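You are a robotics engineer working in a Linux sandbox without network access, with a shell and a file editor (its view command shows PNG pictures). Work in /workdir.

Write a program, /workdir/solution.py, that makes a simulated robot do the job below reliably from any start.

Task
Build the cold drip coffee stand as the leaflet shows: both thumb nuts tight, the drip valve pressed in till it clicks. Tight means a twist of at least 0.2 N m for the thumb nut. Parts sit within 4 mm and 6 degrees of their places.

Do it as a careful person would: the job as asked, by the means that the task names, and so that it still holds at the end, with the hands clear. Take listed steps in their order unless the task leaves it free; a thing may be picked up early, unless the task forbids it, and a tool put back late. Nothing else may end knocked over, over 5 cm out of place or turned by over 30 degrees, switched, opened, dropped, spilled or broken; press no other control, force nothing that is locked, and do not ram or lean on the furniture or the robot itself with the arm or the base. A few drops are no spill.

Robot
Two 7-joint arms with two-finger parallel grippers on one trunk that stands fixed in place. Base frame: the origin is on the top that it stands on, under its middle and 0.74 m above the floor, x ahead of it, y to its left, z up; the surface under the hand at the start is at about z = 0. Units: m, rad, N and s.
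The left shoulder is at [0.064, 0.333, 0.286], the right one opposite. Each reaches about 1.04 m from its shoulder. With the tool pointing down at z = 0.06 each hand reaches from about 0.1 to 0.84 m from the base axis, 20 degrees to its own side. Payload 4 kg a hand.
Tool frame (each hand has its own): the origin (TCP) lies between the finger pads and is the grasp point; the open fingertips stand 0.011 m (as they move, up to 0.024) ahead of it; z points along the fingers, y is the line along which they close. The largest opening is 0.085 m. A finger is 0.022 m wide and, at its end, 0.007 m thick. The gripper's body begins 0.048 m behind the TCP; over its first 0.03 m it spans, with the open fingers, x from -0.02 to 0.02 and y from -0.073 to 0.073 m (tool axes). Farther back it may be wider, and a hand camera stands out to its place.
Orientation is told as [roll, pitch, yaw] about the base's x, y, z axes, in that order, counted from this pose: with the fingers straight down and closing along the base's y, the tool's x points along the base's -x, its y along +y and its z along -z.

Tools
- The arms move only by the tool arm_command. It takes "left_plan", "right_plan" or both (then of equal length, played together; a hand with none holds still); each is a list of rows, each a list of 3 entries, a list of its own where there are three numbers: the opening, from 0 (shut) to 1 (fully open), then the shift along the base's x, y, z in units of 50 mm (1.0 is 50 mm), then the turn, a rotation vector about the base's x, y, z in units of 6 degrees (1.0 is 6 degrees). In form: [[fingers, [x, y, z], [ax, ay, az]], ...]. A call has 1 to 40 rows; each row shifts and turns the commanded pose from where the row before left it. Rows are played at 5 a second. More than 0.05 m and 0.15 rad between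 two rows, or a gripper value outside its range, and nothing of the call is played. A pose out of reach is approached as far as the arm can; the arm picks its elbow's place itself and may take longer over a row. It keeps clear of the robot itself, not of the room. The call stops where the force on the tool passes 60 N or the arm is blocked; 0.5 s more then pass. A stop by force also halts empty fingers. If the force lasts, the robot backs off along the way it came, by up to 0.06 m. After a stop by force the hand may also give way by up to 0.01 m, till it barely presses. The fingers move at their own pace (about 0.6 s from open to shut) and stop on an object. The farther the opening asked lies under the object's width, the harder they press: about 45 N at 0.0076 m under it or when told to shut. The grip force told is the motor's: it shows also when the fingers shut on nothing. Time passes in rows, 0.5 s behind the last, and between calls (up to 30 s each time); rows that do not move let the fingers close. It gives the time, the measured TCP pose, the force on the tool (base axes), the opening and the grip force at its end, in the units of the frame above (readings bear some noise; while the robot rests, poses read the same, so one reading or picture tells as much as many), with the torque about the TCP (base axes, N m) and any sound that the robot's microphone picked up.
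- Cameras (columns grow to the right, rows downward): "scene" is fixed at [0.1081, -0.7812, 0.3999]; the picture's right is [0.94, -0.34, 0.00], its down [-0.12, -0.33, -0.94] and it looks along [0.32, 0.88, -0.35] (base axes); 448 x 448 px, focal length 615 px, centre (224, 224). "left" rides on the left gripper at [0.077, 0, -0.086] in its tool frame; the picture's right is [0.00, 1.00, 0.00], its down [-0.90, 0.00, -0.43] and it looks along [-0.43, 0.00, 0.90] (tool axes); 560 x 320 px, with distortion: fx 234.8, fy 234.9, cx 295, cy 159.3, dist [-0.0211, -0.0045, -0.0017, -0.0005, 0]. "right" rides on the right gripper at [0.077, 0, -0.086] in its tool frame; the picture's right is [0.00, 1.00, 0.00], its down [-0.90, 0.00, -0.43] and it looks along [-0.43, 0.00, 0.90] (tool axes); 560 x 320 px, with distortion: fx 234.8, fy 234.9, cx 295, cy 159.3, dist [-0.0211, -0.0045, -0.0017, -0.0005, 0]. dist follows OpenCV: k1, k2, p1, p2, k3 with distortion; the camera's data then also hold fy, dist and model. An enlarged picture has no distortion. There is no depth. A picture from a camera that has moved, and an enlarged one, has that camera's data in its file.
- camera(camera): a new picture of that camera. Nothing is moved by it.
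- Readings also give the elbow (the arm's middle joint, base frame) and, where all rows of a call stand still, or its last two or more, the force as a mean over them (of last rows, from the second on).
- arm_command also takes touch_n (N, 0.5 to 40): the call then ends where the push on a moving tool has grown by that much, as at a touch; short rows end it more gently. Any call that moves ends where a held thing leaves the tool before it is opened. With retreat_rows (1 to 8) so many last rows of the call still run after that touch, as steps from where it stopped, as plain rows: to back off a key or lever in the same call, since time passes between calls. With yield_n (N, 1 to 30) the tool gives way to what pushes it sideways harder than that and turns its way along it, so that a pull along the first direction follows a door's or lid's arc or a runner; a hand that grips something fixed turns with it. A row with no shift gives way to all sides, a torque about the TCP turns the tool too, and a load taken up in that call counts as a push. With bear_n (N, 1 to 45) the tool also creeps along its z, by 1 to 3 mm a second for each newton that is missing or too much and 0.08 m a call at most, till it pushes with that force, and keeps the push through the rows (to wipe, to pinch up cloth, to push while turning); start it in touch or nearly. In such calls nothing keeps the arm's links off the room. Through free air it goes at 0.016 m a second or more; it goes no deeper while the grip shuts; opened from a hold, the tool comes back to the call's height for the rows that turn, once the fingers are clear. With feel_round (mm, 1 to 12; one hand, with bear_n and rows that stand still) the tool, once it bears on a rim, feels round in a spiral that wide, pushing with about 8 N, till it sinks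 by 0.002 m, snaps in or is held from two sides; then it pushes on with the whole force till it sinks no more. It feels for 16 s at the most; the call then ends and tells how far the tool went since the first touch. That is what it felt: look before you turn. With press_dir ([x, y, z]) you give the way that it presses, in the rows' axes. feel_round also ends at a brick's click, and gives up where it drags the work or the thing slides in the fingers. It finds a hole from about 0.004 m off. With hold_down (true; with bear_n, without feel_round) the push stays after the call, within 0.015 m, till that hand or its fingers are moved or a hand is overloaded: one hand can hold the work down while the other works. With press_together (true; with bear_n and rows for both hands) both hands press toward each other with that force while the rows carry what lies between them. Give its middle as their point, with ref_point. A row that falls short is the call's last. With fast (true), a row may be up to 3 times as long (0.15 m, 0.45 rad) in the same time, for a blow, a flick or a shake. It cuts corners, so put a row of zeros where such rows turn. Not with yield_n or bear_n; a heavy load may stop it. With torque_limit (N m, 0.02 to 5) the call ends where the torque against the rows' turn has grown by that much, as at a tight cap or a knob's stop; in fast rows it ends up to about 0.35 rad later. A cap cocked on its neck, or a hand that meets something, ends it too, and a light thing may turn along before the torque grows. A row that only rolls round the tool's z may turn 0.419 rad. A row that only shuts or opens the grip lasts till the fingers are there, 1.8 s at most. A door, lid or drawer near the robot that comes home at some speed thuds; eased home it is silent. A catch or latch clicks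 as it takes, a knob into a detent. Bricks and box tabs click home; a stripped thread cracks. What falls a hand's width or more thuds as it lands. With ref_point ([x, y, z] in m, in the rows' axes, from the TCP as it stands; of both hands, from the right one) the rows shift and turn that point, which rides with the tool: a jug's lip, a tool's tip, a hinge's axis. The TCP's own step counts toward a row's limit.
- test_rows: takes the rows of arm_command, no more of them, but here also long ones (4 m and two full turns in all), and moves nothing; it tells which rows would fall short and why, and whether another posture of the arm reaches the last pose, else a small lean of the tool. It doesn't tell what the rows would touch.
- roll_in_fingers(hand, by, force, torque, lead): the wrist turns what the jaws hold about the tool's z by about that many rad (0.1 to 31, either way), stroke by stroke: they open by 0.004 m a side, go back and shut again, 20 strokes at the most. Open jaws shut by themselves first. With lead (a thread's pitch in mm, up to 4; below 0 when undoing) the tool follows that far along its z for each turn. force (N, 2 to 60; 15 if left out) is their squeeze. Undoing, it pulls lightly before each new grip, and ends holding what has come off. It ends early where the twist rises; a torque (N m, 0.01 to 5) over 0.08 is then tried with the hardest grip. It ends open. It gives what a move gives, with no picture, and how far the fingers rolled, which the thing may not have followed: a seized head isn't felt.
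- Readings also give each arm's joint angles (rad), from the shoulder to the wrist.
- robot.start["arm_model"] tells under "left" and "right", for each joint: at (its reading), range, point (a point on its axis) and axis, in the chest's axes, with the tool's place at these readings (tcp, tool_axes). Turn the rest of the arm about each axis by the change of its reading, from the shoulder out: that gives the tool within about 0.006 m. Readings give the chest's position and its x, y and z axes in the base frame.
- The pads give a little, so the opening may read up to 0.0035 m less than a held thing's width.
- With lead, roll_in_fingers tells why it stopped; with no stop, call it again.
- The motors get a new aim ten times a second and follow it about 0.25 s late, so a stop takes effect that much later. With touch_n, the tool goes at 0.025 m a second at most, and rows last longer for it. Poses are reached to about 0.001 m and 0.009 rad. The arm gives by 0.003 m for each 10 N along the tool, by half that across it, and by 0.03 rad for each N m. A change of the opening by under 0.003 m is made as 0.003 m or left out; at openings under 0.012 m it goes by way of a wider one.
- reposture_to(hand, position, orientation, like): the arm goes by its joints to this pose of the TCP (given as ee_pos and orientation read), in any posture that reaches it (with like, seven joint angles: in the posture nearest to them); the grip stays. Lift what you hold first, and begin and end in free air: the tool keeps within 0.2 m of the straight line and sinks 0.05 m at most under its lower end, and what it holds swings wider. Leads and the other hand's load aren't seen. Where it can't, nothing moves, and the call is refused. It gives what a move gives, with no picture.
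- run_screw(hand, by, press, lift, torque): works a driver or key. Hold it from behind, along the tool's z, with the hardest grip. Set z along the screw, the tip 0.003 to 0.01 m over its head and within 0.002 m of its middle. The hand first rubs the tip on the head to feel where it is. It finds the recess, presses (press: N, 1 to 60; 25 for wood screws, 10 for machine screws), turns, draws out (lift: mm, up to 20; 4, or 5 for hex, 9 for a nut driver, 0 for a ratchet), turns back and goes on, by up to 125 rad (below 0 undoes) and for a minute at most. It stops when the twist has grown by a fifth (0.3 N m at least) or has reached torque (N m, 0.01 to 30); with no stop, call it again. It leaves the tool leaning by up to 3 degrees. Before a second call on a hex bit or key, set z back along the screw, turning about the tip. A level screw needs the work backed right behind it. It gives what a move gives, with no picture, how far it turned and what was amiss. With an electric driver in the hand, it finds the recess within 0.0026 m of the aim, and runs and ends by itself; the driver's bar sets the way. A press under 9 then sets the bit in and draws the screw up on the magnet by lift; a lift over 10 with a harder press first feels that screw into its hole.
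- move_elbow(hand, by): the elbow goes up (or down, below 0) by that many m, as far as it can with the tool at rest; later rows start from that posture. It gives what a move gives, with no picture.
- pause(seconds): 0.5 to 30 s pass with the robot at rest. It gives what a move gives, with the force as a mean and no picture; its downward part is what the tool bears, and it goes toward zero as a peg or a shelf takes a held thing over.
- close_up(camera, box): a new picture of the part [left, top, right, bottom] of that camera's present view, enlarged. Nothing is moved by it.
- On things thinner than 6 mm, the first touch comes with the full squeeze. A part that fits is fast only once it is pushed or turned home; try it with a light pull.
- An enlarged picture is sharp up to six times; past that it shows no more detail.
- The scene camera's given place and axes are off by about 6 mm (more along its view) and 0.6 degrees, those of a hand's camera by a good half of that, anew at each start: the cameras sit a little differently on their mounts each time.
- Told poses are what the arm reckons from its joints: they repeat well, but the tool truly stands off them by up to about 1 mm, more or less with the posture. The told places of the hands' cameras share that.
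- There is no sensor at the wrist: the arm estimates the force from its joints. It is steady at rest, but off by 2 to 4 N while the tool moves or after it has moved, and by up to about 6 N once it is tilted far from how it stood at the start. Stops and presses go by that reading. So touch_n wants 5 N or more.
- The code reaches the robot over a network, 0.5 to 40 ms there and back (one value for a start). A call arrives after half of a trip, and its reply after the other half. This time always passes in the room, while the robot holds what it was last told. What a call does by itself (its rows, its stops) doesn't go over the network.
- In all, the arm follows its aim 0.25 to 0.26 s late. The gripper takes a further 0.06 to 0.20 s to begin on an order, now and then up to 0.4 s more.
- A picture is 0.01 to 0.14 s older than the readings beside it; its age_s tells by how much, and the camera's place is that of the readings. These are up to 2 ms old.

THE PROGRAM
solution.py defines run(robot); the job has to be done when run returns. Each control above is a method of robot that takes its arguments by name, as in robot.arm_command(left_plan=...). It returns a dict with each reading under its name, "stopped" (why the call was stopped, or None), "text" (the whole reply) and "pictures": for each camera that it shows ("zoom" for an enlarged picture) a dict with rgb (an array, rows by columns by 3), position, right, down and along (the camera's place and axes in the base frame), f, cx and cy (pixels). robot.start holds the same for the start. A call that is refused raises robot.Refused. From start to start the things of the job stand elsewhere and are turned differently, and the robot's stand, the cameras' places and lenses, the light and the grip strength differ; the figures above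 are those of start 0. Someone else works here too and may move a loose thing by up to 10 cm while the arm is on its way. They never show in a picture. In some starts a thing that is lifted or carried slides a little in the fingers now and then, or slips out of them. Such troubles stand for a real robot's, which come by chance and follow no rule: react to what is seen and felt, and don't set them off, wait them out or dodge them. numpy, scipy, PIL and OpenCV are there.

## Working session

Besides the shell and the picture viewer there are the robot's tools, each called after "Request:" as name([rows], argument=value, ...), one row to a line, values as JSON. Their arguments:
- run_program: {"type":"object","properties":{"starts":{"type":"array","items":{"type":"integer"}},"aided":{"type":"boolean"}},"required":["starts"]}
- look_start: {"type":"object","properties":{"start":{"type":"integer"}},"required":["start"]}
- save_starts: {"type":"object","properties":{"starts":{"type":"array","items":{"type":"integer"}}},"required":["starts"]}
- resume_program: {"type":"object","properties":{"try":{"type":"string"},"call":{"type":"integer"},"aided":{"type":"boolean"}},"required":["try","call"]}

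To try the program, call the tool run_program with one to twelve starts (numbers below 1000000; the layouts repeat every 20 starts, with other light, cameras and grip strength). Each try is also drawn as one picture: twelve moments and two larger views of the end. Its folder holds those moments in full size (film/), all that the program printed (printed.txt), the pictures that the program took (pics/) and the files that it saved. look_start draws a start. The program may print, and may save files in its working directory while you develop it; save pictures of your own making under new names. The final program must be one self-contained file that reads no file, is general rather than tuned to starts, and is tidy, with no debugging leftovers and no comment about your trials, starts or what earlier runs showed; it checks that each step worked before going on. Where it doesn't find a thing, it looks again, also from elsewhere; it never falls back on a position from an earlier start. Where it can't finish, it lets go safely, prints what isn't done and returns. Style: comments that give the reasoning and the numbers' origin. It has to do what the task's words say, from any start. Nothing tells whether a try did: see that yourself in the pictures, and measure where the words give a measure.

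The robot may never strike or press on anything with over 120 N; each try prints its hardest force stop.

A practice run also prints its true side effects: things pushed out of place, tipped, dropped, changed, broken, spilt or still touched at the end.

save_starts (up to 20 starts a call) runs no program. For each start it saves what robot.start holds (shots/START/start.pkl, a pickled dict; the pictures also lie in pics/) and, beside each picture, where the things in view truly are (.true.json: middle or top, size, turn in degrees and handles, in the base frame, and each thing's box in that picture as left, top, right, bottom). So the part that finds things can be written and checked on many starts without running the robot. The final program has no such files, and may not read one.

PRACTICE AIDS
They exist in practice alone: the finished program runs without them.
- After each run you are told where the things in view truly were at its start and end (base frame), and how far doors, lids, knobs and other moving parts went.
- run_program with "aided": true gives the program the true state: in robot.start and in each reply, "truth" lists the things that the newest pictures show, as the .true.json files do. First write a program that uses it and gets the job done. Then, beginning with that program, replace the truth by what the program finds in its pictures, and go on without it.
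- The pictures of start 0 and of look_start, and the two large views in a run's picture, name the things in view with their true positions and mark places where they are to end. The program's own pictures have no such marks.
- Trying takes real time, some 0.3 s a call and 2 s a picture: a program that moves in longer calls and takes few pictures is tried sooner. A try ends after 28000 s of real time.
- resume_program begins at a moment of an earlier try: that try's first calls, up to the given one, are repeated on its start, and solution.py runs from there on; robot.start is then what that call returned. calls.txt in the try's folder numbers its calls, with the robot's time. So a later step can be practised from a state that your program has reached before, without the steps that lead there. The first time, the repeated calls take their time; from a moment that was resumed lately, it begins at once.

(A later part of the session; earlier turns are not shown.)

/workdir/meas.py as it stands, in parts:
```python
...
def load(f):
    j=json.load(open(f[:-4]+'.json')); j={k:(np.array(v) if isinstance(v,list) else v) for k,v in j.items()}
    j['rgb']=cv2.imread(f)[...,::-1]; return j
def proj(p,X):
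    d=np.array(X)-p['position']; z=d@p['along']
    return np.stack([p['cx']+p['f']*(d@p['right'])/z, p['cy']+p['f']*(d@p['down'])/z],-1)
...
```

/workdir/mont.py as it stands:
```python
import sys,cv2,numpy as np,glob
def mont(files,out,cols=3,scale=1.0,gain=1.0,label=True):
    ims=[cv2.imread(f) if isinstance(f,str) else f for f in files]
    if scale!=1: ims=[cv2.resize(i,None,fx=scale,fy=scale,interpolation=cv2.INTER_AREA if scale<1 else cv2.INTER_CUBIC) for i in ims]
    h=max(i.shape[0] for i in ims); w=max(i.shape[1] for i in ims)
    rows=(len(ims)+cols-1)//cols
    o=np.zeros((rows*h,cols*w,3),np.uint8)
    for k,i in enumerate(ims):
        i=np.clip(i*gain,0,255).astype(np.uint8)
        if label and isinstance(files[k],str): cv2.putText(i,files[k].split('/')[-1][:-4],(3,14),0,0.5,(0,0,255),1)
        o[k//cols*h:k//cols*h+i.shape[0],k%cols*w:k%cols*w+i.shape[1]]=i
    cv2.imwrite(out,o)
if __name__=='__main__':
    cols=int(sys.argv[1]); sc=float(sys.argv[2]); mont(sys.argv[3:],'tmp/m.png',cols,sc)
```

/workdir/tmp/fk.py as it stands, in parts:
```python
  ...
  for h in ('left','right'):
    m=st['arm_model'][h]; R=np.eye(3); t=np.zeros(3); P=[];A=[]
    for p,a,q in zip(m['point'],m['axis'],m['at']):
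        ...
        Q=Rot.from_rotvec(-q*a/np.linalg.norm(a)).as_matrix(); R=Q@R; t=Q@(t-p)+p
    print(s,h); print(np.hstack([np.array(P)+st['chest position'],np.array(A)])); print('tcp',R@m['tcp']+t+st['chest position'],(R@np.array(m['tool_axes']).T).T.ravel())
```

View /workdir/tmp/m.png

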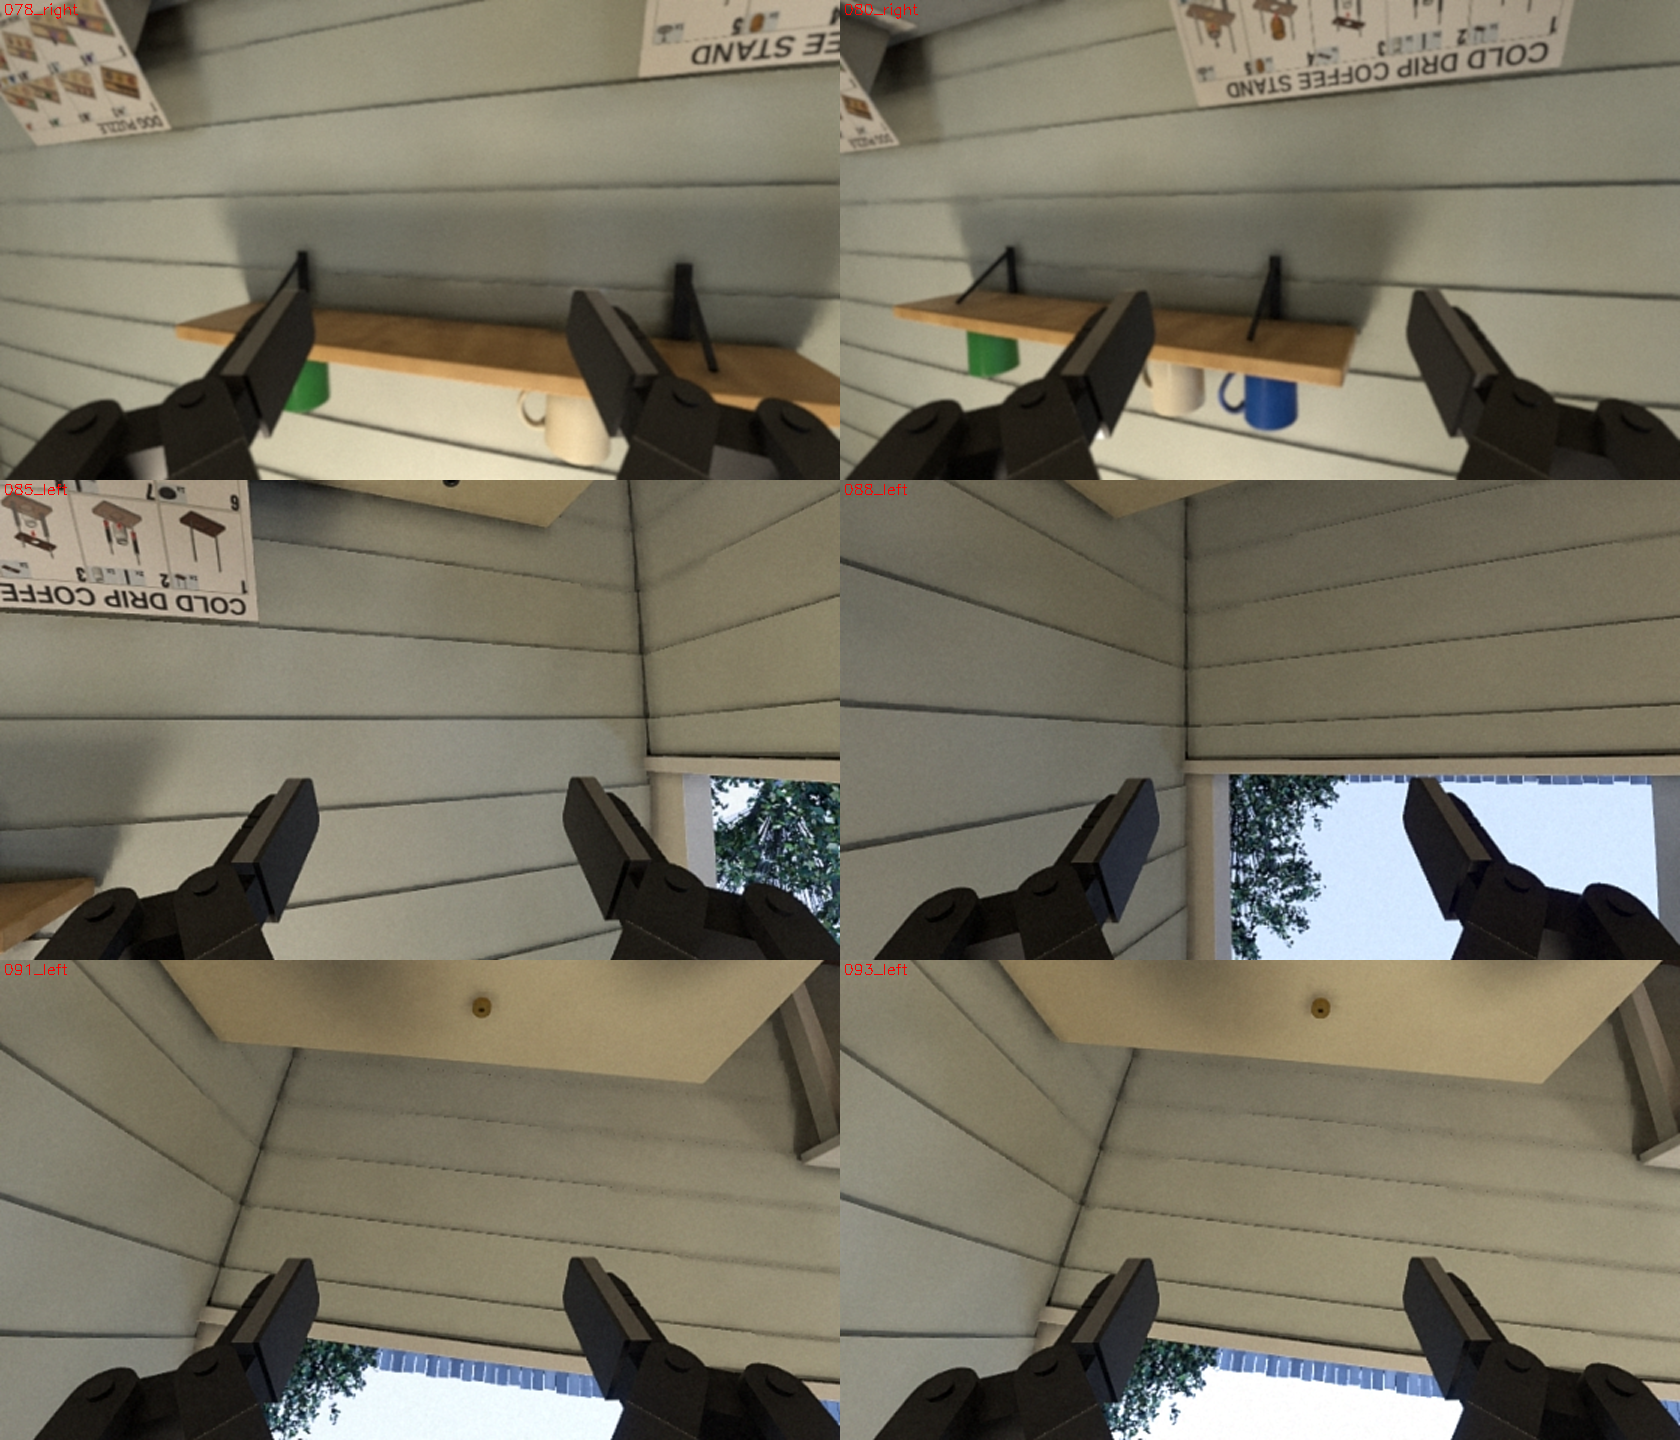

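```bash
cd /workdir; cat > tmp/tri.py <<'E'
import sys; sys.path.insert(0,'.')
from meas import *
np.set_printoptions(precision=3,suppress=True)
def ray(p,u,v):
    K=np.array([[p['f'],0,p['cx']],[0,p.get('fy',p['f']),p['cy']],[0,0,1]])
    x,y=cv2.undistortPoints(np.array([[[u,v]]],float),K,np.array(p.get('dist',np.zeros(5))))[0,0]
    d=p['along']+x*p['right']+y*p['down']; return p['position'],d/np.linalg.norm(d)
def tri(*rs):
    A=sum(np.eye(3)-np.outer(d,d) for o,d in rs); b=sum((np.eye(3)-np.outer(d,d))@o for o,d in rs); return np.linalg.solve(A,b)
def atz(r,z,ax=2): o,d=r; return o+d*(z-o[ax])/d[ax]
if __name__=='__main__':
    a,b,c,d,e=[load(f'runs/008_start0/pics/{n}.png') for n in ('078_right','080_right','085_left','088_left','091_left')]
    P=tri(ray(a,176/1.5,326/1.5),ray(b,53/1.5,309/1.5)); print('front right',P)
    print('front left',atz(ray(b,500/1.5,370/1.5),P[2]),'back left',atz(ray(b,515/1.5,330/1.5),P[2]))
    print('bracket',tri(ray(a,683/1.5,265/1.5),ray(b,435/1.5,257/1.5)))
    print('table corners',atz(ray(e,222/1.5,82/1.5),0),atz(ray(e,703/1.5,122/1.5),0))
    print('room corner',tri(ray(c,648/1.5,275/1.5),ray(e,210/1.5,345/1.5)))
    import pickle
    ims=[]
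    for s in (2,3,5,6,8,11,14,15,17,19):
        p=pickle.load(open(f'shots/{s}/start.pkl','rb'))['pictures']['scene']; im=np.ascontiguousarray(p['rgb'][...,::-1])
        def line(A,B,col):
            u=proj(p,np.array([A,B])).astype(int); cv2.line(im,tuple(map(int,u[0])),tuple(map(int,u[1])),col,1)
        for x in (-0.2,-0.1,0,0.1):
            line([x,-0.1,0],[x,0.1,0],(0,0,255)); line([x,0,0],[x,0,0.3],(0,255,0))
        for y in (-0.1,0,0.1): line([-0.2,y,0],[0.1,y,0],(0,0,255))
        for z in (0.1,0.2,0.3): line([-0.2,0,z],[0.1,0,z],(0,255,0))
        ims.append(im)
    from mont import mont
    mont(ims[:8],'tmp/m.png',4)
E
python3 tmp/tri.py
```

```text
front right [ 0.669 -0.835  0.592]
front left [0.679 0.027 0.592] back left [0.829 0.029 0.592]
bracket [ 0.807 -0.097  0.478]
table corners [0.811 0.737 0.   ] [-0.054  0.733  0.   ]
room corner [0.802 0.945 0.458]
```

View /workdir/tmp/m.png

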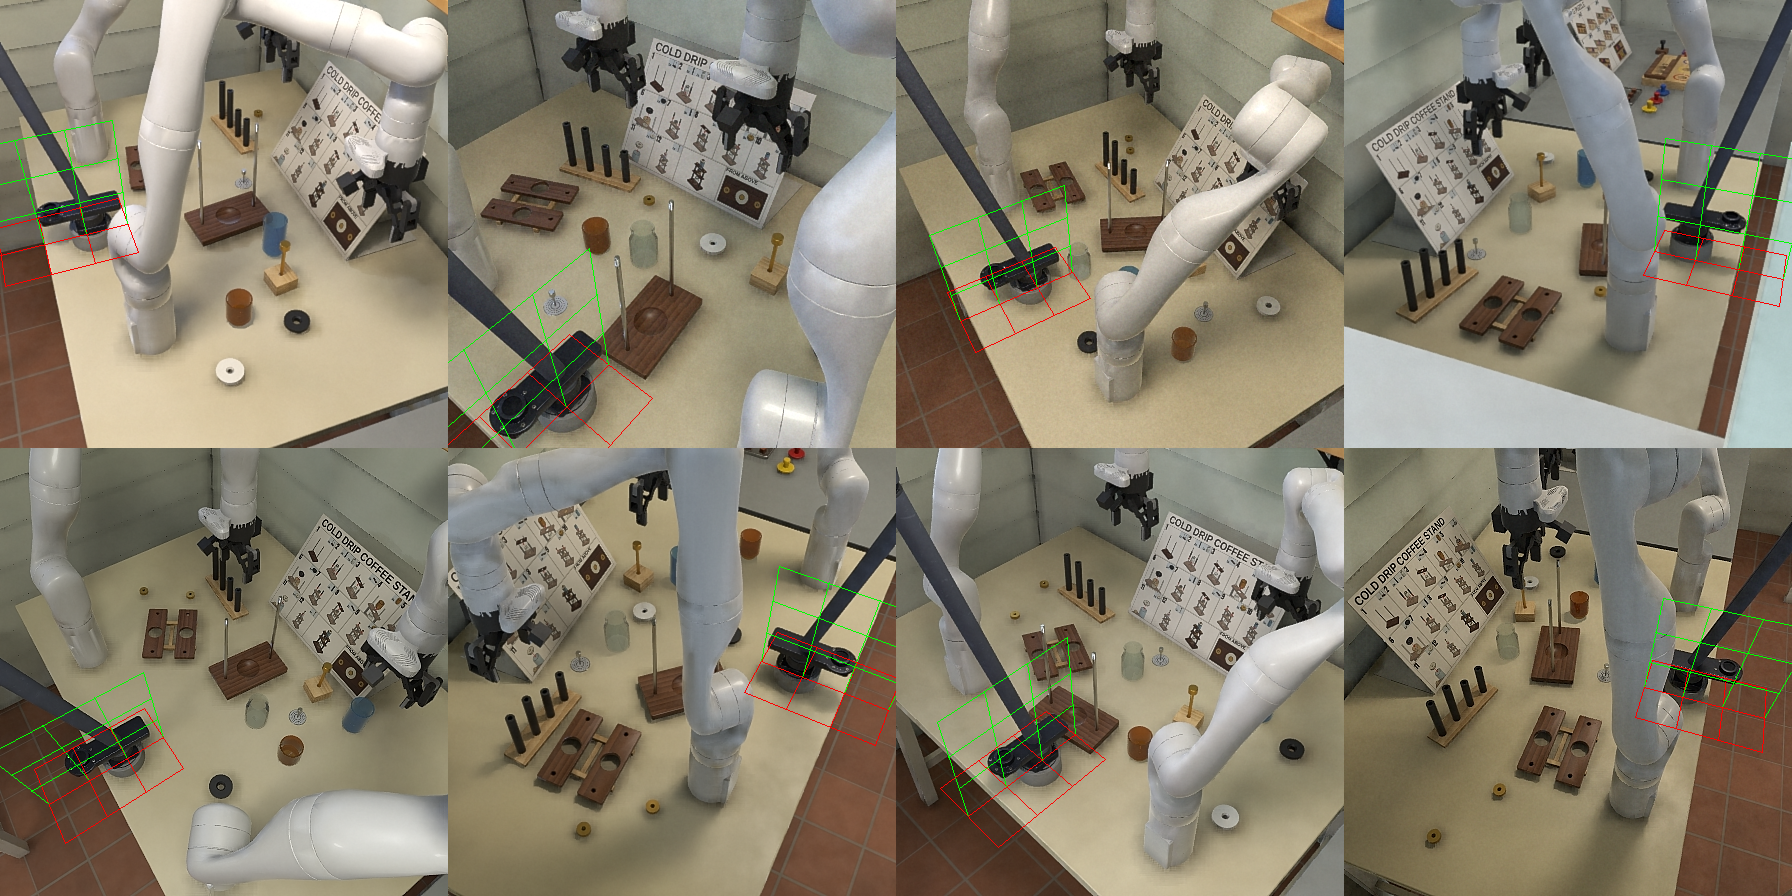

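```bash
mkdir -p /workdir/src; cd /workdir; cat > src/a_geometry.py <<'E'
import itertools

import cv2
import numpy as np
from scipy import ndimage
from scipy.spatial.transform import Rotation

MM = 1e-3
DEG = np.pi / 180
UP = np.array([0.0, 0.0, 1.0])
HANDS = ("left", "right")


class Trouble(Exception):
    """A step did not work; the text says what was seen or felt."""


# ----------------------------------------------------------------------------
# Frames (4 x 4 matrices) and solids
# ----------------------------------------------------------------------------

def frame(pos=(0, 0, 0), rot=np.eye(3)):
    T = np.eye(4)
    T[:3, :3], T[:3, 3] = rot, pos
    return T


def rot_y(a):
    c, s = np.cos(a), np.sin(a)
    return np.array([[c, 0, s], [0, 1, 0], [-s, 0, c]])


def rot_z(a):
    c, s = np.cos(a), np.sin(a)
    return np.array([[c, -s, 0], [s, c, 0], [0, 0, 1]])


def rot_of(vector):
    return Rotation.from_rotvec(vector).as_matrix()


def turn_between(A, B):
    """Rotation vector, in base axes, that takes the axes of A to those of B."""
    return Rotation.from_matrix(B[:3, :3] @ A[:3, :3].T).as_rotvec()


def inverse(T):
    return frame(-T[:3, :3].T @ T[:3, 3], T[:3, :3].T)


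def apply(T, points):
    return np.asarray(points) @ T[:3, :3].T + T[:3, 3]


def shifted(T, by):
    return frame(T[:3, 3] + by, T[:3, :3])


def standing(x, y, z=0.0, yaw=0.0):
    return frame((x, y, z), rot_z(yaw))


def yaw_of(T):
    return np.arctan2(T[1, 0], T[0, 0])


def lean_of(T):
    return np.arccos(np.clip(T[2, 2], -1, 1))


def unit(v):
    return v / np.maximum(np.linalg.norm(v, axis=-1, keepdims=True), 1e-12)


class Solid:
    """A rounded rectangle drawn out along z: a box or a cylinder."""

    def __init__(self, pose, half, radius=0.0):
        self.pose, self.half, self.radius = pose, np.array(half, float), radius
        reach = np.abs(pose[:3, :3]) @ (self.half + [radius, radius, 0])
        self.low, self.high = pose[:3, 3] - reach, pose[:3, 3] + reach

    def moved(self, T):
        return Solid(T @ self.pose, self.half, self.radius)

    def distance(self, points):
        d = np.abs((points - self.pose[:3, 3]) @ self.pose[:3, :3]) - self.half
        side = (np.hypot(np.maximum(d[..., 0], 0), np.maximum(d[..., 1], 0))
                + np.minimum(np.maximum(d[..., 0], d[..., 1]), 0) - self.radius)
        return (np.hypot(np.maximum(side, 0), np.maximum(d[..., 2], 0))
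                + np.minimum(np.maximum(side, d[..., 2]), 0))

    def skin(self, step=7 * MM):
        """Points on the surface, closer together than a rod is thick."""
        def span(h):
            return np.linspace(-h, h, int(2 * h / step) + 2)

        hx, hy, hz = self.half
        if self.radius:
            a = np.linspace(0, 2 * np.pi, int(2 * np.pi * self.radius / step) + 5)
            ring = self.radius * np.c_[np.cos(a), np.sin(a)]
            points = [(*p, z) for p in ring for z in span(hz)]
            points += [(*(k * p), z) for p in ring[::2] for k in (0.3, 0.65) for z in (-hz, hz)]
        else:
            grid = np.array(list(itertools.product(span(hx), span(hy), span(hz))))
            points = grid[np.isclose(np.abs(grid), self.half).any(1)]
        return apply(self.pose, points)


def box(x0, x1, y0, y1, z0, z1):
    """Box between these bounds, in mm."""
    low, high = np.array([x0, y0, z0]) * MM, np.array([x1, y1, z1]) * MM
    return Solid(frame((low + high) / 2), np.abs(high - low) / 2)


def cylinder(r, z0, z1, x=0, y=0):
    """Cylinder along z, in mm."""
    return Solid(frame(np.array([x, y, (z0 + z1) / 2]) * MM), (0, 0, abs(z1 - z0) / 2 * MM), r * MM)


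def bar(a, b, half_x=0, half_y=0, radius=0):
    """Bar from a to b, in mm; half_x lies as near the x axis as it can."""
    a, b = np.array(a) * MM, np.array(b) * MM
    z = unit(b - a)
    y = unit(np.cross(z, [1, 1e-6, 0]))
    pose = frame((a + b) / 2, np.c_[np.cross(y, z), y, z])
    return Solid(pose, (half_x * MM, half_y * MM, np.linalg.norm(b - a) / 2), radius * MM)


def gap_between(points, solids, most=0.03):
    """Least distance from the points to the solids; more than `most` is of no interest."""
    low, high = points.min(0) - most, points.max(0) + most
    for solid in solids:
        if (solid.low < high).all() and (solid.high > low).all():
            near = points[((points > solid.low - most) & (points < solid.high + most)).all(1)]
            if len(near):
                most = min(most, solid.distance(near).min())
            if most <= 0:
                break
    return most


# ----------------------------------------------------------------------------
# The hand and the arm
# ----------------------------------------------------------------------------

FULL_OPEN = 0.085
FINGERS_DOWN = np.diag([-1.0, 1.0, -1.0])       # tool axes at orientation 0, 0, 0


def tool_pose(pos, heading, tilt=0.0):
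    """The camera looks toward `heading`; a tilt swings the fingers that way too."""
    return frame(pos, rot_z(heading) @ rot_y(-tilt) @ FINGERS_DOWN)


def fingertip(width):
    """How far the tips stand ahead of the TCP. They swing on links of 57 mm."""
    return min(0.024, np.sqrt(0.05715 ** 2 - (width / 2 - 0.0049) ** 2) - 0.032)


def finger_solids(width):
    w, tip = width / 2 / MM, fingertip(width) / MM
    solids = []
    for s in (1, -1):
        solids += [box(-11, 11, s * w, s * (w + 7.5), tip - 38, tip),
                   box(-9, 9, s * (w + 7), s * (w + 13), tip - 42, tip - 7)]
    return solids


def hand_solids(width):
    """The hand behind its fingers, in the tool frame, as measured in side views of it."""
    w, tip = width / 2 / MM, fingertip(width) / MM
    solids = [box(-20, 20, -22, 22, -62, -48), box(-20, 20, -42, 42, -98, -62),
              cylinder(38, -215, -98),
              bar((76, 0, -89), (87, 0, -113), 13, 13),        # camera
              bar((38, 0, -122), (73, 0, -108), 5, 6),         # its stalk
              box(37, 77, -46, 46, -168, -135),                # sensor head on the wrist
              box(-53, -30, -15, 15, -124, -83)]               # plug housing
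    for s in (1, -1):
        knuckle, heel = (0, s * (w + 8), tip - 43), (0, s * (w + 25), tip - 48)
        top = (0, s * (56 + 0.2 * w), -66 - 0.55 * w)
        solids += [bar((0, s * 13, -68), knuckle, 19, 6), bar(knuckle, heel, 14, 7),
                   bar(heel, top, 14, 8), bar(top, (0, s * 30, -80), 14, 8)]
    return solids


class Chain:
    """An arm as a ball shoulder, an elbow and a ball wrist (true to about 1 cm).

    Angles are counted about +z, +y, +z, +y, +z, +y, +z of the arm stretched upward.
    """

    def __init__(self, start, hand):
        model = start["arm_model"][hand]
        T, points, signs = np.eye(4), [], []
        for i, (point, axis, at) in enumerate(zip(model["point"], model["axis"], model["at"])):
            point, axis = apply(T, point), T[:3, :3] @ axis
            points.append(point)
            signs.append(np.sign(axis[1 if i % 2 else 2]))
            back = rot_of(-at * unit(axis))
            T = frame(point - back @ point, back) @ T
        heights = [points[1][2], points[3][2], points[5][2], apply(T, model["tcp"])[2]]
        self.upper, self.fore, self.hand = np.diff(heights)
        self.shoulder = np.array([*points[0][:2], heights[0]]) + start["chest position"]
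        self.signs = np.array(signs)
        self.low, self.high = np.array(model["range"]).T

    def forward(self, a):
        """Tool pose and elbow for these angles."""
        R = rot_z(a[0]) @ rot_y(a[1]) @ rot_z(a[2])
        elbow = self.shoulder + self.upper * R[:, 2]
        R = R @ rot_y(a[3])
        wrist = elbow + self.fore * R[:, 2]
        R = R @ rot_z(a[4]) @ rot_y(a[5]) @ rot_z(a[6] + np.pi)
        return frame(wrist + self.hand * R[:, 2], R), elbow

    def angles(self, T):
        """Angles with the elbow up; a wrist out of reach is drawn in or pushed out level."""
        d = T[:3, 3] - self.hand * T[:3, 2] - self.shoulder
        span = np.clip(np.linalg.norm(d), 0.2, 0.73)
        out = np.sqrt(max(span ** 2 - d[2] ** 2, 1e-4))
        u, f = self.upper, self.fore
        bend = np.arccos((span ** 2 - u * u - f * f) / (2 * u * f))
        lean = np.arctan2(out, d[2]) - np.arctan2(f * np.sin(bend), u + f * np.cos(bend))
        swing = np.arctan2(d[1], d[0])
        M = (rot_z(swing) @ rot_y(lean + bend)).T @ T[:3, :3] @ rot_z(np.pi)
        return np.array([swing, lean, 0, bend, np.arctan2(M[1, 2], M[0, 2]),
                         np.arccos(np.clip(M[2, 2], -1, 1)), np.arctan2(M[2, 1], -M[2, 0])])

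    def limits(self):
        """The joints' ranges, kept off the stretched elbow and the flipped wrist."""
        low, high = self.low.copy(), self.high.copy()
        low[[0, 3, 4, 5]] = -2.5, 0.35, -2.2, 0.15
        high[[0, 4]] = 2.5, 2.2
        return low, high

    def slack(self, a):
        low, high = self.limits()
        return min((a - low).min(), (high - a).min())
E
cat > tmp/t_chain.py <<'E'
import pickle
exec(open('src/a_geometry.py').read())
np.set_printoptions(precision=3,suppress=True)
for s in (0,1,5):
    st=pickle.load(open(f'shots/{s}/start.pkl','rb'))
    for h in HANDS:
        c=Chain(st,h); a=c.signs*st[h+'_joint angles']; T,e=c.forward(a)
        print(c.signs,c.upper,c.fore,c.hand,c.shoulder); print(T[:3,3]-st[h+'_ee_pos'],turn_between(T,tool_pose((0,0,0),0)),e-st[h+'_elbow'])
        b=c.angles(T); print(a,b,np.abs(c.forward(b)[0]-T).max())
print(sum(len(s.skin()) for s in hand_solids(0.05)),sum(len(s.skin()) for s in finger_solids(0.05)))
# overlay of the hand model
import sys; sys.path.insert(0,'.')
from meas import load,proj
from mont import mont
ims=[]
for n,yaw,w in (('015',-.345,.085),('019',-.345+1.5708,.085),('023',-.345+1.5708,.0187),('026',-.345+1.5708,.056)):
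    p=load(f'runs/005_start0/pics/{n}_zoom.png'); im=cv2.resize(np.ascontiguousarray(p['rgb'][...,::-1]),None,fx=1.6,fy=1.6); im=np.clip(im*2.,0,255).astype(np.uint8)
    T=tool_pose((0.36-0.006*0.94,-0.15+0.006*.34,0.14-0.015),yaw)
    for so in hand_solids(w)+finger_solids(w):
        uv=proj(p,apply(T,so.skin()))*1.6
        cv2.polylines(im,[cv2.convexHull(uv.astype(np.int32))],True,(0,0,255),1)
    ims.append(im)
mont(ims,'tmp/m.png',2)
E
python3 tmp/t_chain.py
```

```text
[-1.  1.  1.  1.  1.  1.  1.] 0.42078680337519436 0.3144046554876466 0.3095003039976012 [0.06  0.33  0.286]
[-0.015  0.005  0.005] [-0.001  0.001  0.001] [-0.012 -0.002  0.003]
[-0.977  0.44   1.391  1.84  -0.457  1.25  -2.592] [ 0.02   0.167  0.     1.84   0.001  1.133 -3.121] 3.3306690738754696e-16
[ 1.  1. -1.  1. -1.  1. -1.] 0.4207469143607342 0.31432781274402843 0.30950199526294786 [ 0.06  -0.33   0.286]
[ 0.003  0.002 -0.002] [-0.004 -0.    -0.004] [-0.     0.007 -0.001]
[ 0.367  0.454  0.36   1.391 -0.157  1.323 -2.414] [ 0.595  0.436  0.     1.391  0.003  1.313 -2.551] 2.7755575615628914e-16
[-1.  1.  1.  1.  1.  1.  1.] 0.420758161697389 0.3143635337728168 0.3095002074865083 [0.06  0.33  0.286]
[ 0.005  0.    -0.002] [-0.     0.    -0.001] [ 0.002 -0.005 -0.001]
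[-0.117  0.283 -0.456  1.403  0.124  1.484  2.573] [-0.446  0.262  0.     1.403  0.     1.476  2.695] 3.4510155150213606e-16
[ 1.  1. -1.  1. -1.  1. -1.] 0.42082893851700887 0.31436257440441095 0.30950020574218884 [ 0.06  -0.33   0.286]
[ 0.009  0.002 -0.003] [ 0.    -0.    -0.001] [ 0.006  0.007 -0.002]
[-0.129  0.328  0.763  1.536 -0.229  1.37  -2.489] [ 0.421  0.262  0.     1.536  0.     1.344 -2.721] 3.3501847129802087e-16
[-1.  1.  1.  1.  1.  1.  1.] 0.4207618110909841 0.31426330465492097 0.30949998403928636 [0.06  0.33  0.286]
[ 0.006 -0.    -0.002] [-0.    -0.001  0.   ] [ 0.003 -0.006 -0.   ]
[ 0.042  0.229 -0.534  1.548  0.117  1.398  2.641] [-0.375  0.204  0.     1.548 -0.     1.391  2.766] 6.607670140212907e-16
[ 1.  1. -1.  1. -1.  1. -1.] 0.42080648406769144 0.31437992057826275 0.30950053853379944 [ 0.06  -0.33   0.286]
[ 0.011  0.    -0.005] [-0.     0.003  0.002] [ 0.008  0.006 -0.002]
[-0.435  0.527  0.995  1.574 -0.456  1.288 -2.513] [ 0.198  0.372  0.     1.574 -0.     1.193 -2.941] 4.744468706796567e-16
2994 292
```

View /workdir/tmp/m.png

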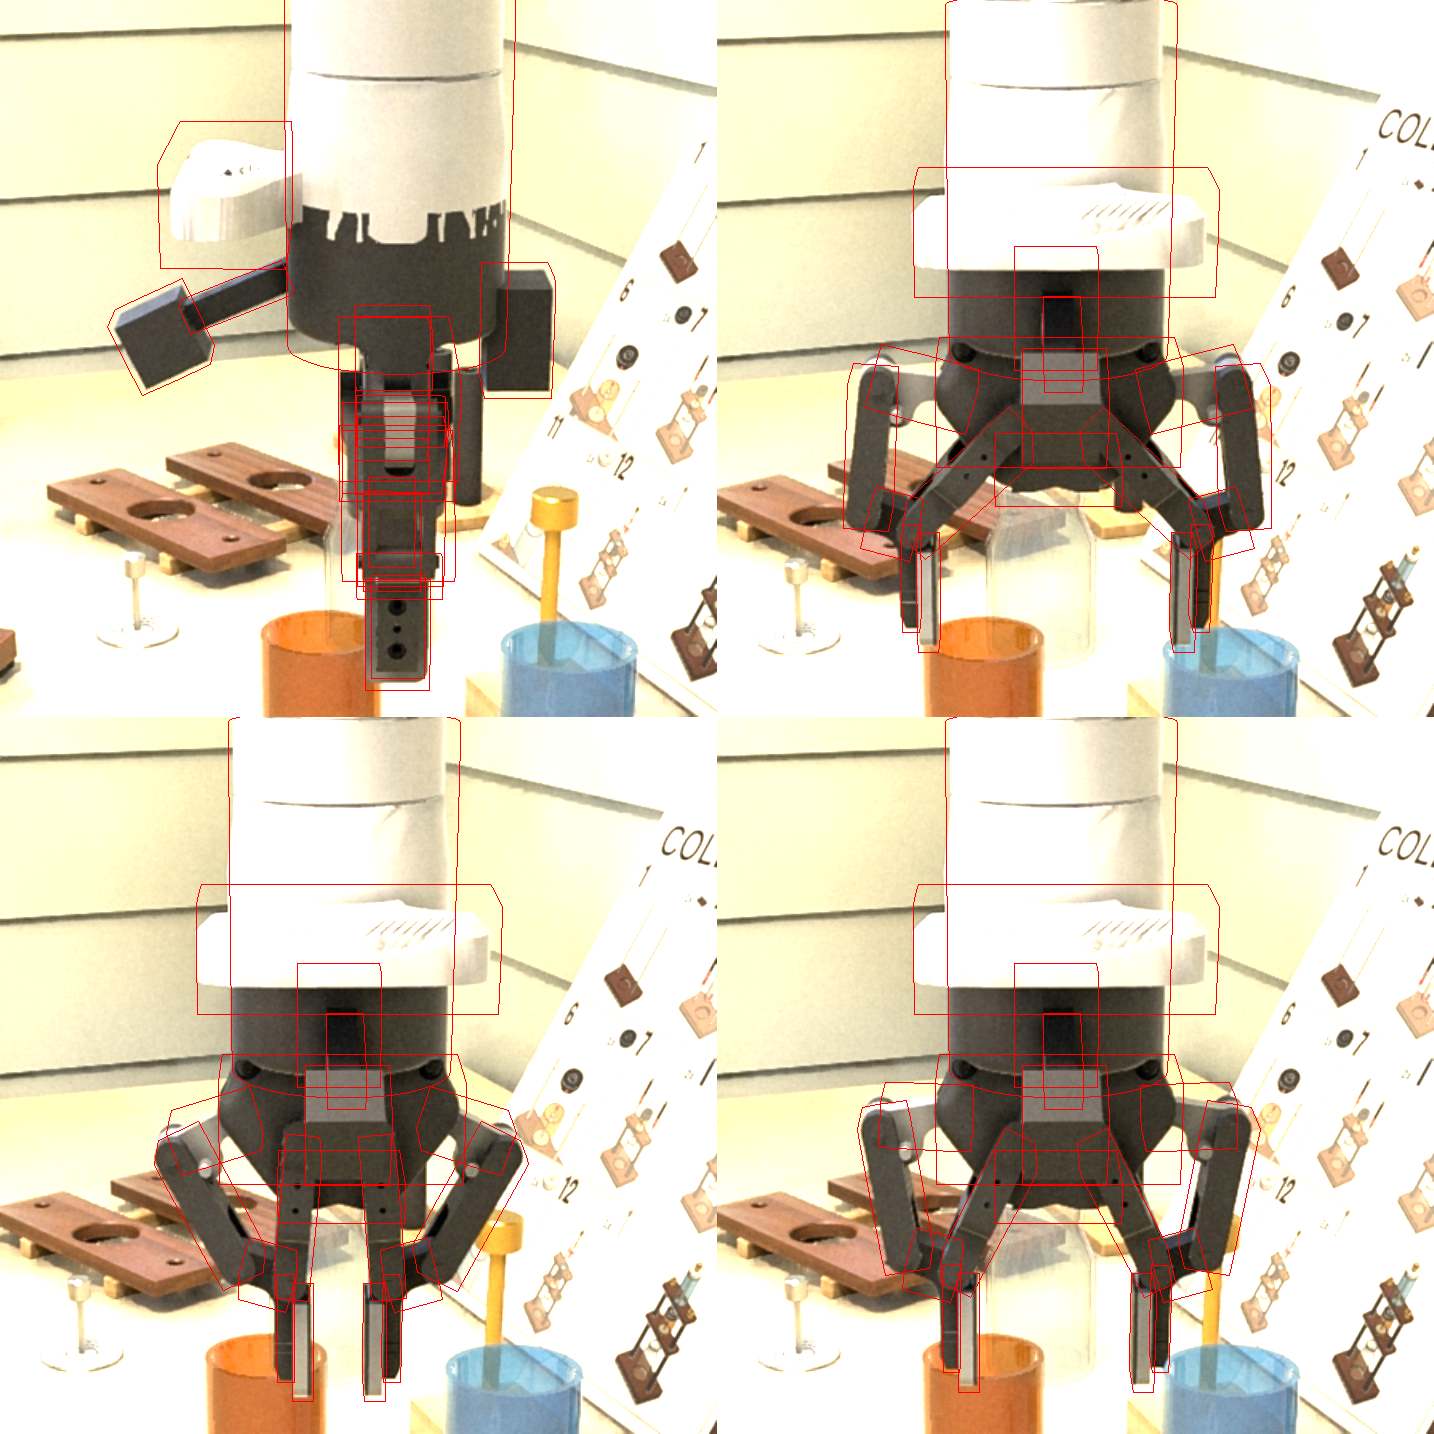

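```bash
cd /workdir; cat > src/c_motion.py <<'E'


# ----------------------------------------------------------------------------
# Moving an arm
# ----------------------------------------------------------------------------

# What is fixed, from pictures of the room and with some centimetres to spare: the wall
# ahead with its shelf, the wall to the left, and the post that stands between the arms.
ROOM = [box(780, 900, -1000, 1000, 0, 1200), box(635, 800, -1000, 250, 555, 780),
        box(720, 800, -1000, 250, 450, 560), box(-300, 900, 770, 900, 0, 1200),
        cylinder(50, 0, 75), box(-125, 80, -35, 35, 60, 135),
        bar((0, 0, 100), (-400, 0, 1000), radius=28)]
ROW_SHIFT, ROW_TURN = 0.045, 0.135      # a tenth under what one row may do
LINK_RADIUS = 0.055


def steps_between(A, B, shift, turn):
    """Poses on the straight way from A (left out) to B."""
    d, w = B[:3, 3] - A[:3, 3], turn_between(A, B)
    n = int(max(1, np.ceil(np.linalg.norm(d) / shift), np.ceil(np.linalg.norm(w) / turn)))
    return [frame(A[:3, 3] + d * k / n, rot_of(w * k / n) @ A[:3, :3]) for k in range(1, n + 1)]


class Outline:
    """Points on the hand, and on what it carries, to test poses with."""

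    _skins = {}

    def __init__(self, width, load=None):
        key = round(width, 3)
        if key not in self._skins:
            self._skins[key] = [np.vstack([s.skin() for s in solids(key)])
                                for solids in (hand_solids, finger_solids)]
        self.body, self.fingers = self._skins[key]
        self.points = np.vstack(self._skins[key] + ([] if load is None else [load]))


class Arm:
    def __init__(self, robot, name):
        self.robot, self.name = robot, name
        self.chain = Chain(robot.start, name)
        self.other = None
        self.note(robot.start)
        self.aim = self.pose            # rows count from the commanded pose
        self.opening = self.width
        self.camera = Camera(self, robot.start["pictures"][name])

    def note(self, reply):
        def get(key):
            return np.array(reply[f"{self.name}_{key}"], float)

        turn = Rotation.from_euler("xyz", get("orientation")).as_matrix()
        self.pose = frame(get("ee_pos"), turn @ FINGERS_DOWN)
        self.width = float(get("gripper_width"))
        self.force, self.torque = get("wrist_force"), get("ft_torque")
        self.elbow = get("elbow")
        self.angles = get("joint angles") * self.chain.signs
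        return reply

    def solids(self):
        """This arm as it stands, for the other arm to keep clear of."""
        wrist = self.pose[:3, 3] - self.chain.hand * self.pose[:3, 2]
        joints = np.array([self.chain.shoulder, self.elbow, wrist]) / MM
        links = [bar(a, b, radius=60) for a, b in zip(joints, joints[1:])]
        return links + [self.foot(), cylinder(100, -370, 25).moved(self.pose)]

    def foot(self):
        x, y, z = self.chain.shoulder / MM
        return cylinder(52, 0, z + 50, x, y)

    def gap(self, T, outline, solids, most=0.03):
        """Clearance of hand and forearm at this pose from the solids, the room and the robot."""
        solids = solids + ROOM + self.other.solids()
        body = apply(T, outline.body)
        most = min(most, body[:, 2].min())
        most = gap_between(apply(T, outline.points), solids + [self.foot()], most)
        if most > 0:
            elbow = self.chain.forward(self.chain.angles(T))[1]
            wrist = T[:3, 3] - self.chain.hand * T[:3, 2]
            links = np.vstack([np.linspace(wrist + 0.08 * T[:3, 2], wrist, 4),
                               np.linspace(wrist, elbow, 10)])
            most = gap_between(links, solids, most + LINK_RADIUS) - LINK_RADIUS
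        return most

    def slack(self, T):
        """How far the nearest joint is from its end at this pose; below 0 it is out of reach."""
        a = self.chain.angles(T)
        if np.linalg.norm(self.chain.forward(a)[0][:3, 3] - T[:3, 3]) > 1e-4:
            return -1.0
        return self.chain.slack(a)

    def play(self, poses, opening=None, still=0, **options):
        """Sends the poses as rows, and `still` rows of rest after them."""
        if opening is not None:
            self.opening = float(np.clip(opening, 0, FULL_OPEN))
        grip = min(1.0, self.opening / FULL_OPEN)
        poses = list(poses)
        poses += [poses[-1] if poses else self.aim] * still
        for first in range(0, len(poses), 40):
            rows = []
            for T in poses[first:first + 40]:
                rows.append([grip, ((T[:3, 3] - self.aim[:3, 3]) / 0.05).tolist(),
                             (turn_between(self.aim, T) / (6 * DEG)).tolist()])
                self.aim = T
            reply = self.note(self.robot.arm_command(**{self.name + "_plan": rows}, **options))
            # Poses are reached to 1 mm and 0.009 rad. Well beyond that, the command has
            # been cut short, and the next rows count from where the tool is.
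            if reply["stopped"] or self.off(self.aim, 1.6 * MM, 0.02):
                self.aim = self.pose
            if reply["stopped"]:
                break
        return reply

    def off(self, T, shift, turn):
        return (np.linalg.norm(T[:3, 3] - self.pose[:3, 3]) > shift
                or np.linalg.norm(turn_between(self.pose, T)) > turn)

    def line(self, T, opening=None, speed=0.15, still=0, **options):
        """Straight to T at this speed (m/s; rows are played at 5 a second)."""
        poses = steps_between(self.aim, T, min(speed / 5, ROW_SHIFT), ROW_TURN)
        return self.play(poses, opening, still, **options)

    def grip(self, opening):
        return self.play([], opening, still=2)

    def rise(self, T, height):
        """Joint angles on the way straight up from T, giving way where a joint would end."""
        low, high = self.chain.limits()
        low[:6], high[:6], low[6], high[6] = low[:6] + 0.08, high[:6] - 0.08, -9, 9
        first = self.chain.angles(T)
        low, high = np.minimum(low, first), np.maximum(high, first)
        lift = max(height - T[2, 3], 0.0)
        way = np.array([self.chain.angles(shifted(T, UP * z))
                        for z in np.linspace(0, lift, int(np.ceil(lift / 0.02)) + 1)])
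        return np.clip(np.unwrap(way, axis=0), low, high)

    def route(self, goal, outline, solids):
        """A clear way to the goal: up, across by the joints, and down; the lowest that will do."""
        ends = [self.gap(T, outline, solids) for T in (self.aim, goal)]
        lows = self.aim[2, 3], goal[2, 3]
        levels = [0.0, 0.2, 0.28, 0.34, 0.40, 0.46, 0.52]
        heights = {(max(a, lows[0]), max(b, lows[1])) for a in levels for b in levels}
        for up, down in sorted(heights, key=sum):
            out, back = self.rise(self.aim, up), self.rise(goal, down)[::-1]
            # The last joint cannot pass its ends: count it from where it really stands.
            out[:, 6] += 2 * np.pi * np.round((self.angles[6] - out[0, 6]) / (2 * np.pi))
            change = back[0] - out[-1]
            count = int(np.abs(change * [0.6, 0.7, 0, 0.6, 0.4, 0.4, 0.15]).sum() / 0.02) + 2
            across = np.linspace(out[-1], back[0], count + 1)[1:-1]
            legs = [(across, 0.02), (out[1:], min(0.01, ends[0] - 2 * MM)),
                    (back, min(0.01, ends[1] - 2 * MM))]
            if all(self.gap(self.chain.forward(a)[0], outline, solids, need + MM) >= need
                   for leg, need in legs for a in leg):
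                return [[self.chain.forward(a)[0] for a in leg] for leg in (out, across, back)]
        return None

    def follow(self, legs, opening=None):
        """Plays a route in rows as long as they may be, with the corners kept."""
        poses = [self.aim]
        for leg in legs:
            for k, T in enumerate(leg):
                if k + 1 == len(leg) or len(steps_between(poses[-1], leg[k + 1], ROW_SHIFT, ROW_TURN)) > 1:
                    poses += steps_between(poses[-1], T, ROW_SHIFT, ROW_TURN)
        return self.play(poses[1:], opening, still=2)
E
cat > src/b_vision.py <<'E'


class Camera:
    def __init__(self, arm, picture):
        self.arm=arm
E
cat > src/dev_collect.py <<'E'

import pickle
def run(robot):
    L,R=Arm(robot,'left'),Arm(robot,'right'); L.other=R; R.other=L
    A={'left':L,'right':R}
    truth=robot.start['truth']; data=[]
    base=[t for t in truth if t['name']=='stand base'][0]
    table=[box(-100,800,-700,800,0,240)]
    def go(arm,T):
        assert arm.slack(T)>0,(T,arm.chain.angles(T))
        legs=arm.route(T,Outline(0.085),[box(60,750,-250,350,0,270)])
        r=arm.follow(legs,0.085)
        if arm.off(T,0.003,0.03): print('short',arm.name,T[:3,3],arm.pose[:3,3],r['stopped'],arm.angles,arm.chain.angles(T))
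    def shot(arm,tag,boxx=None):
        r=robot.camera(camera=arm.name) if boxx is None else robot.close_up(camera=arm.name,box=boxx)
        p=r['pictures'][arm.name if boxx is None else 'zoom']
        data.append(dict(tag=tag,hand=arm.name,pic=p,pose=arm.pose,angles=arm.angles,truth=r.get('truth')))
        return p
    park={h:tool_pose((0.26,s*0.50,0.42),-s*90*DEG) for h,s in (('left',1),('right',-1))}
    first=R if R.pose[1,3]<-0.1 else L
    for arm in (L,R): go(arm,park[arm.name])
    for arm,s in ((L,1),(R,-1)):
        for y in ((0.50,0.25,0.02) if s>0 else (-0.42,-0.15)):
            go(arm,tool_pose((0.34,y,0.42),-s*90*DEG,-8*DEG))
            shot(arm,'wide'); shot(arm,'zoom',[135,0,455,183])
        B=np.array(base['centre']); 
        for hd in (-135,-45,45,135):
            hd=hd*DEG; d=np.array([np.cos(hd),np.sin(hd),0])
            T=tool_pose(np.r_[B[:2],0.34]+d*0.04,hd,-15*DEG)
            if arm.slack(T)<0.03 or arm.gap(T,Outline(0.085),[])<0.02: print('skip',hd); continue
            go(arm,T)
            shot(arm,'cal',[155,20,435,180])
        go(arm,park[arm.name])
    pickle.dump(dict(data=data,truth=truth),open('data.pkl','wb'))
E
cat > build.sh <<'E'
#!/bin/bash
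# usage: build.sh extra1.py ...
cd /workdir; cat src/a_geometry.py src/b_vision.py src/c_motion.py "$@" > solution.py; python3 -m py_compile solution.py
E
chmod +x build.sh; ./build.sh src/dev_collect.py
```

```text
(no output)
```

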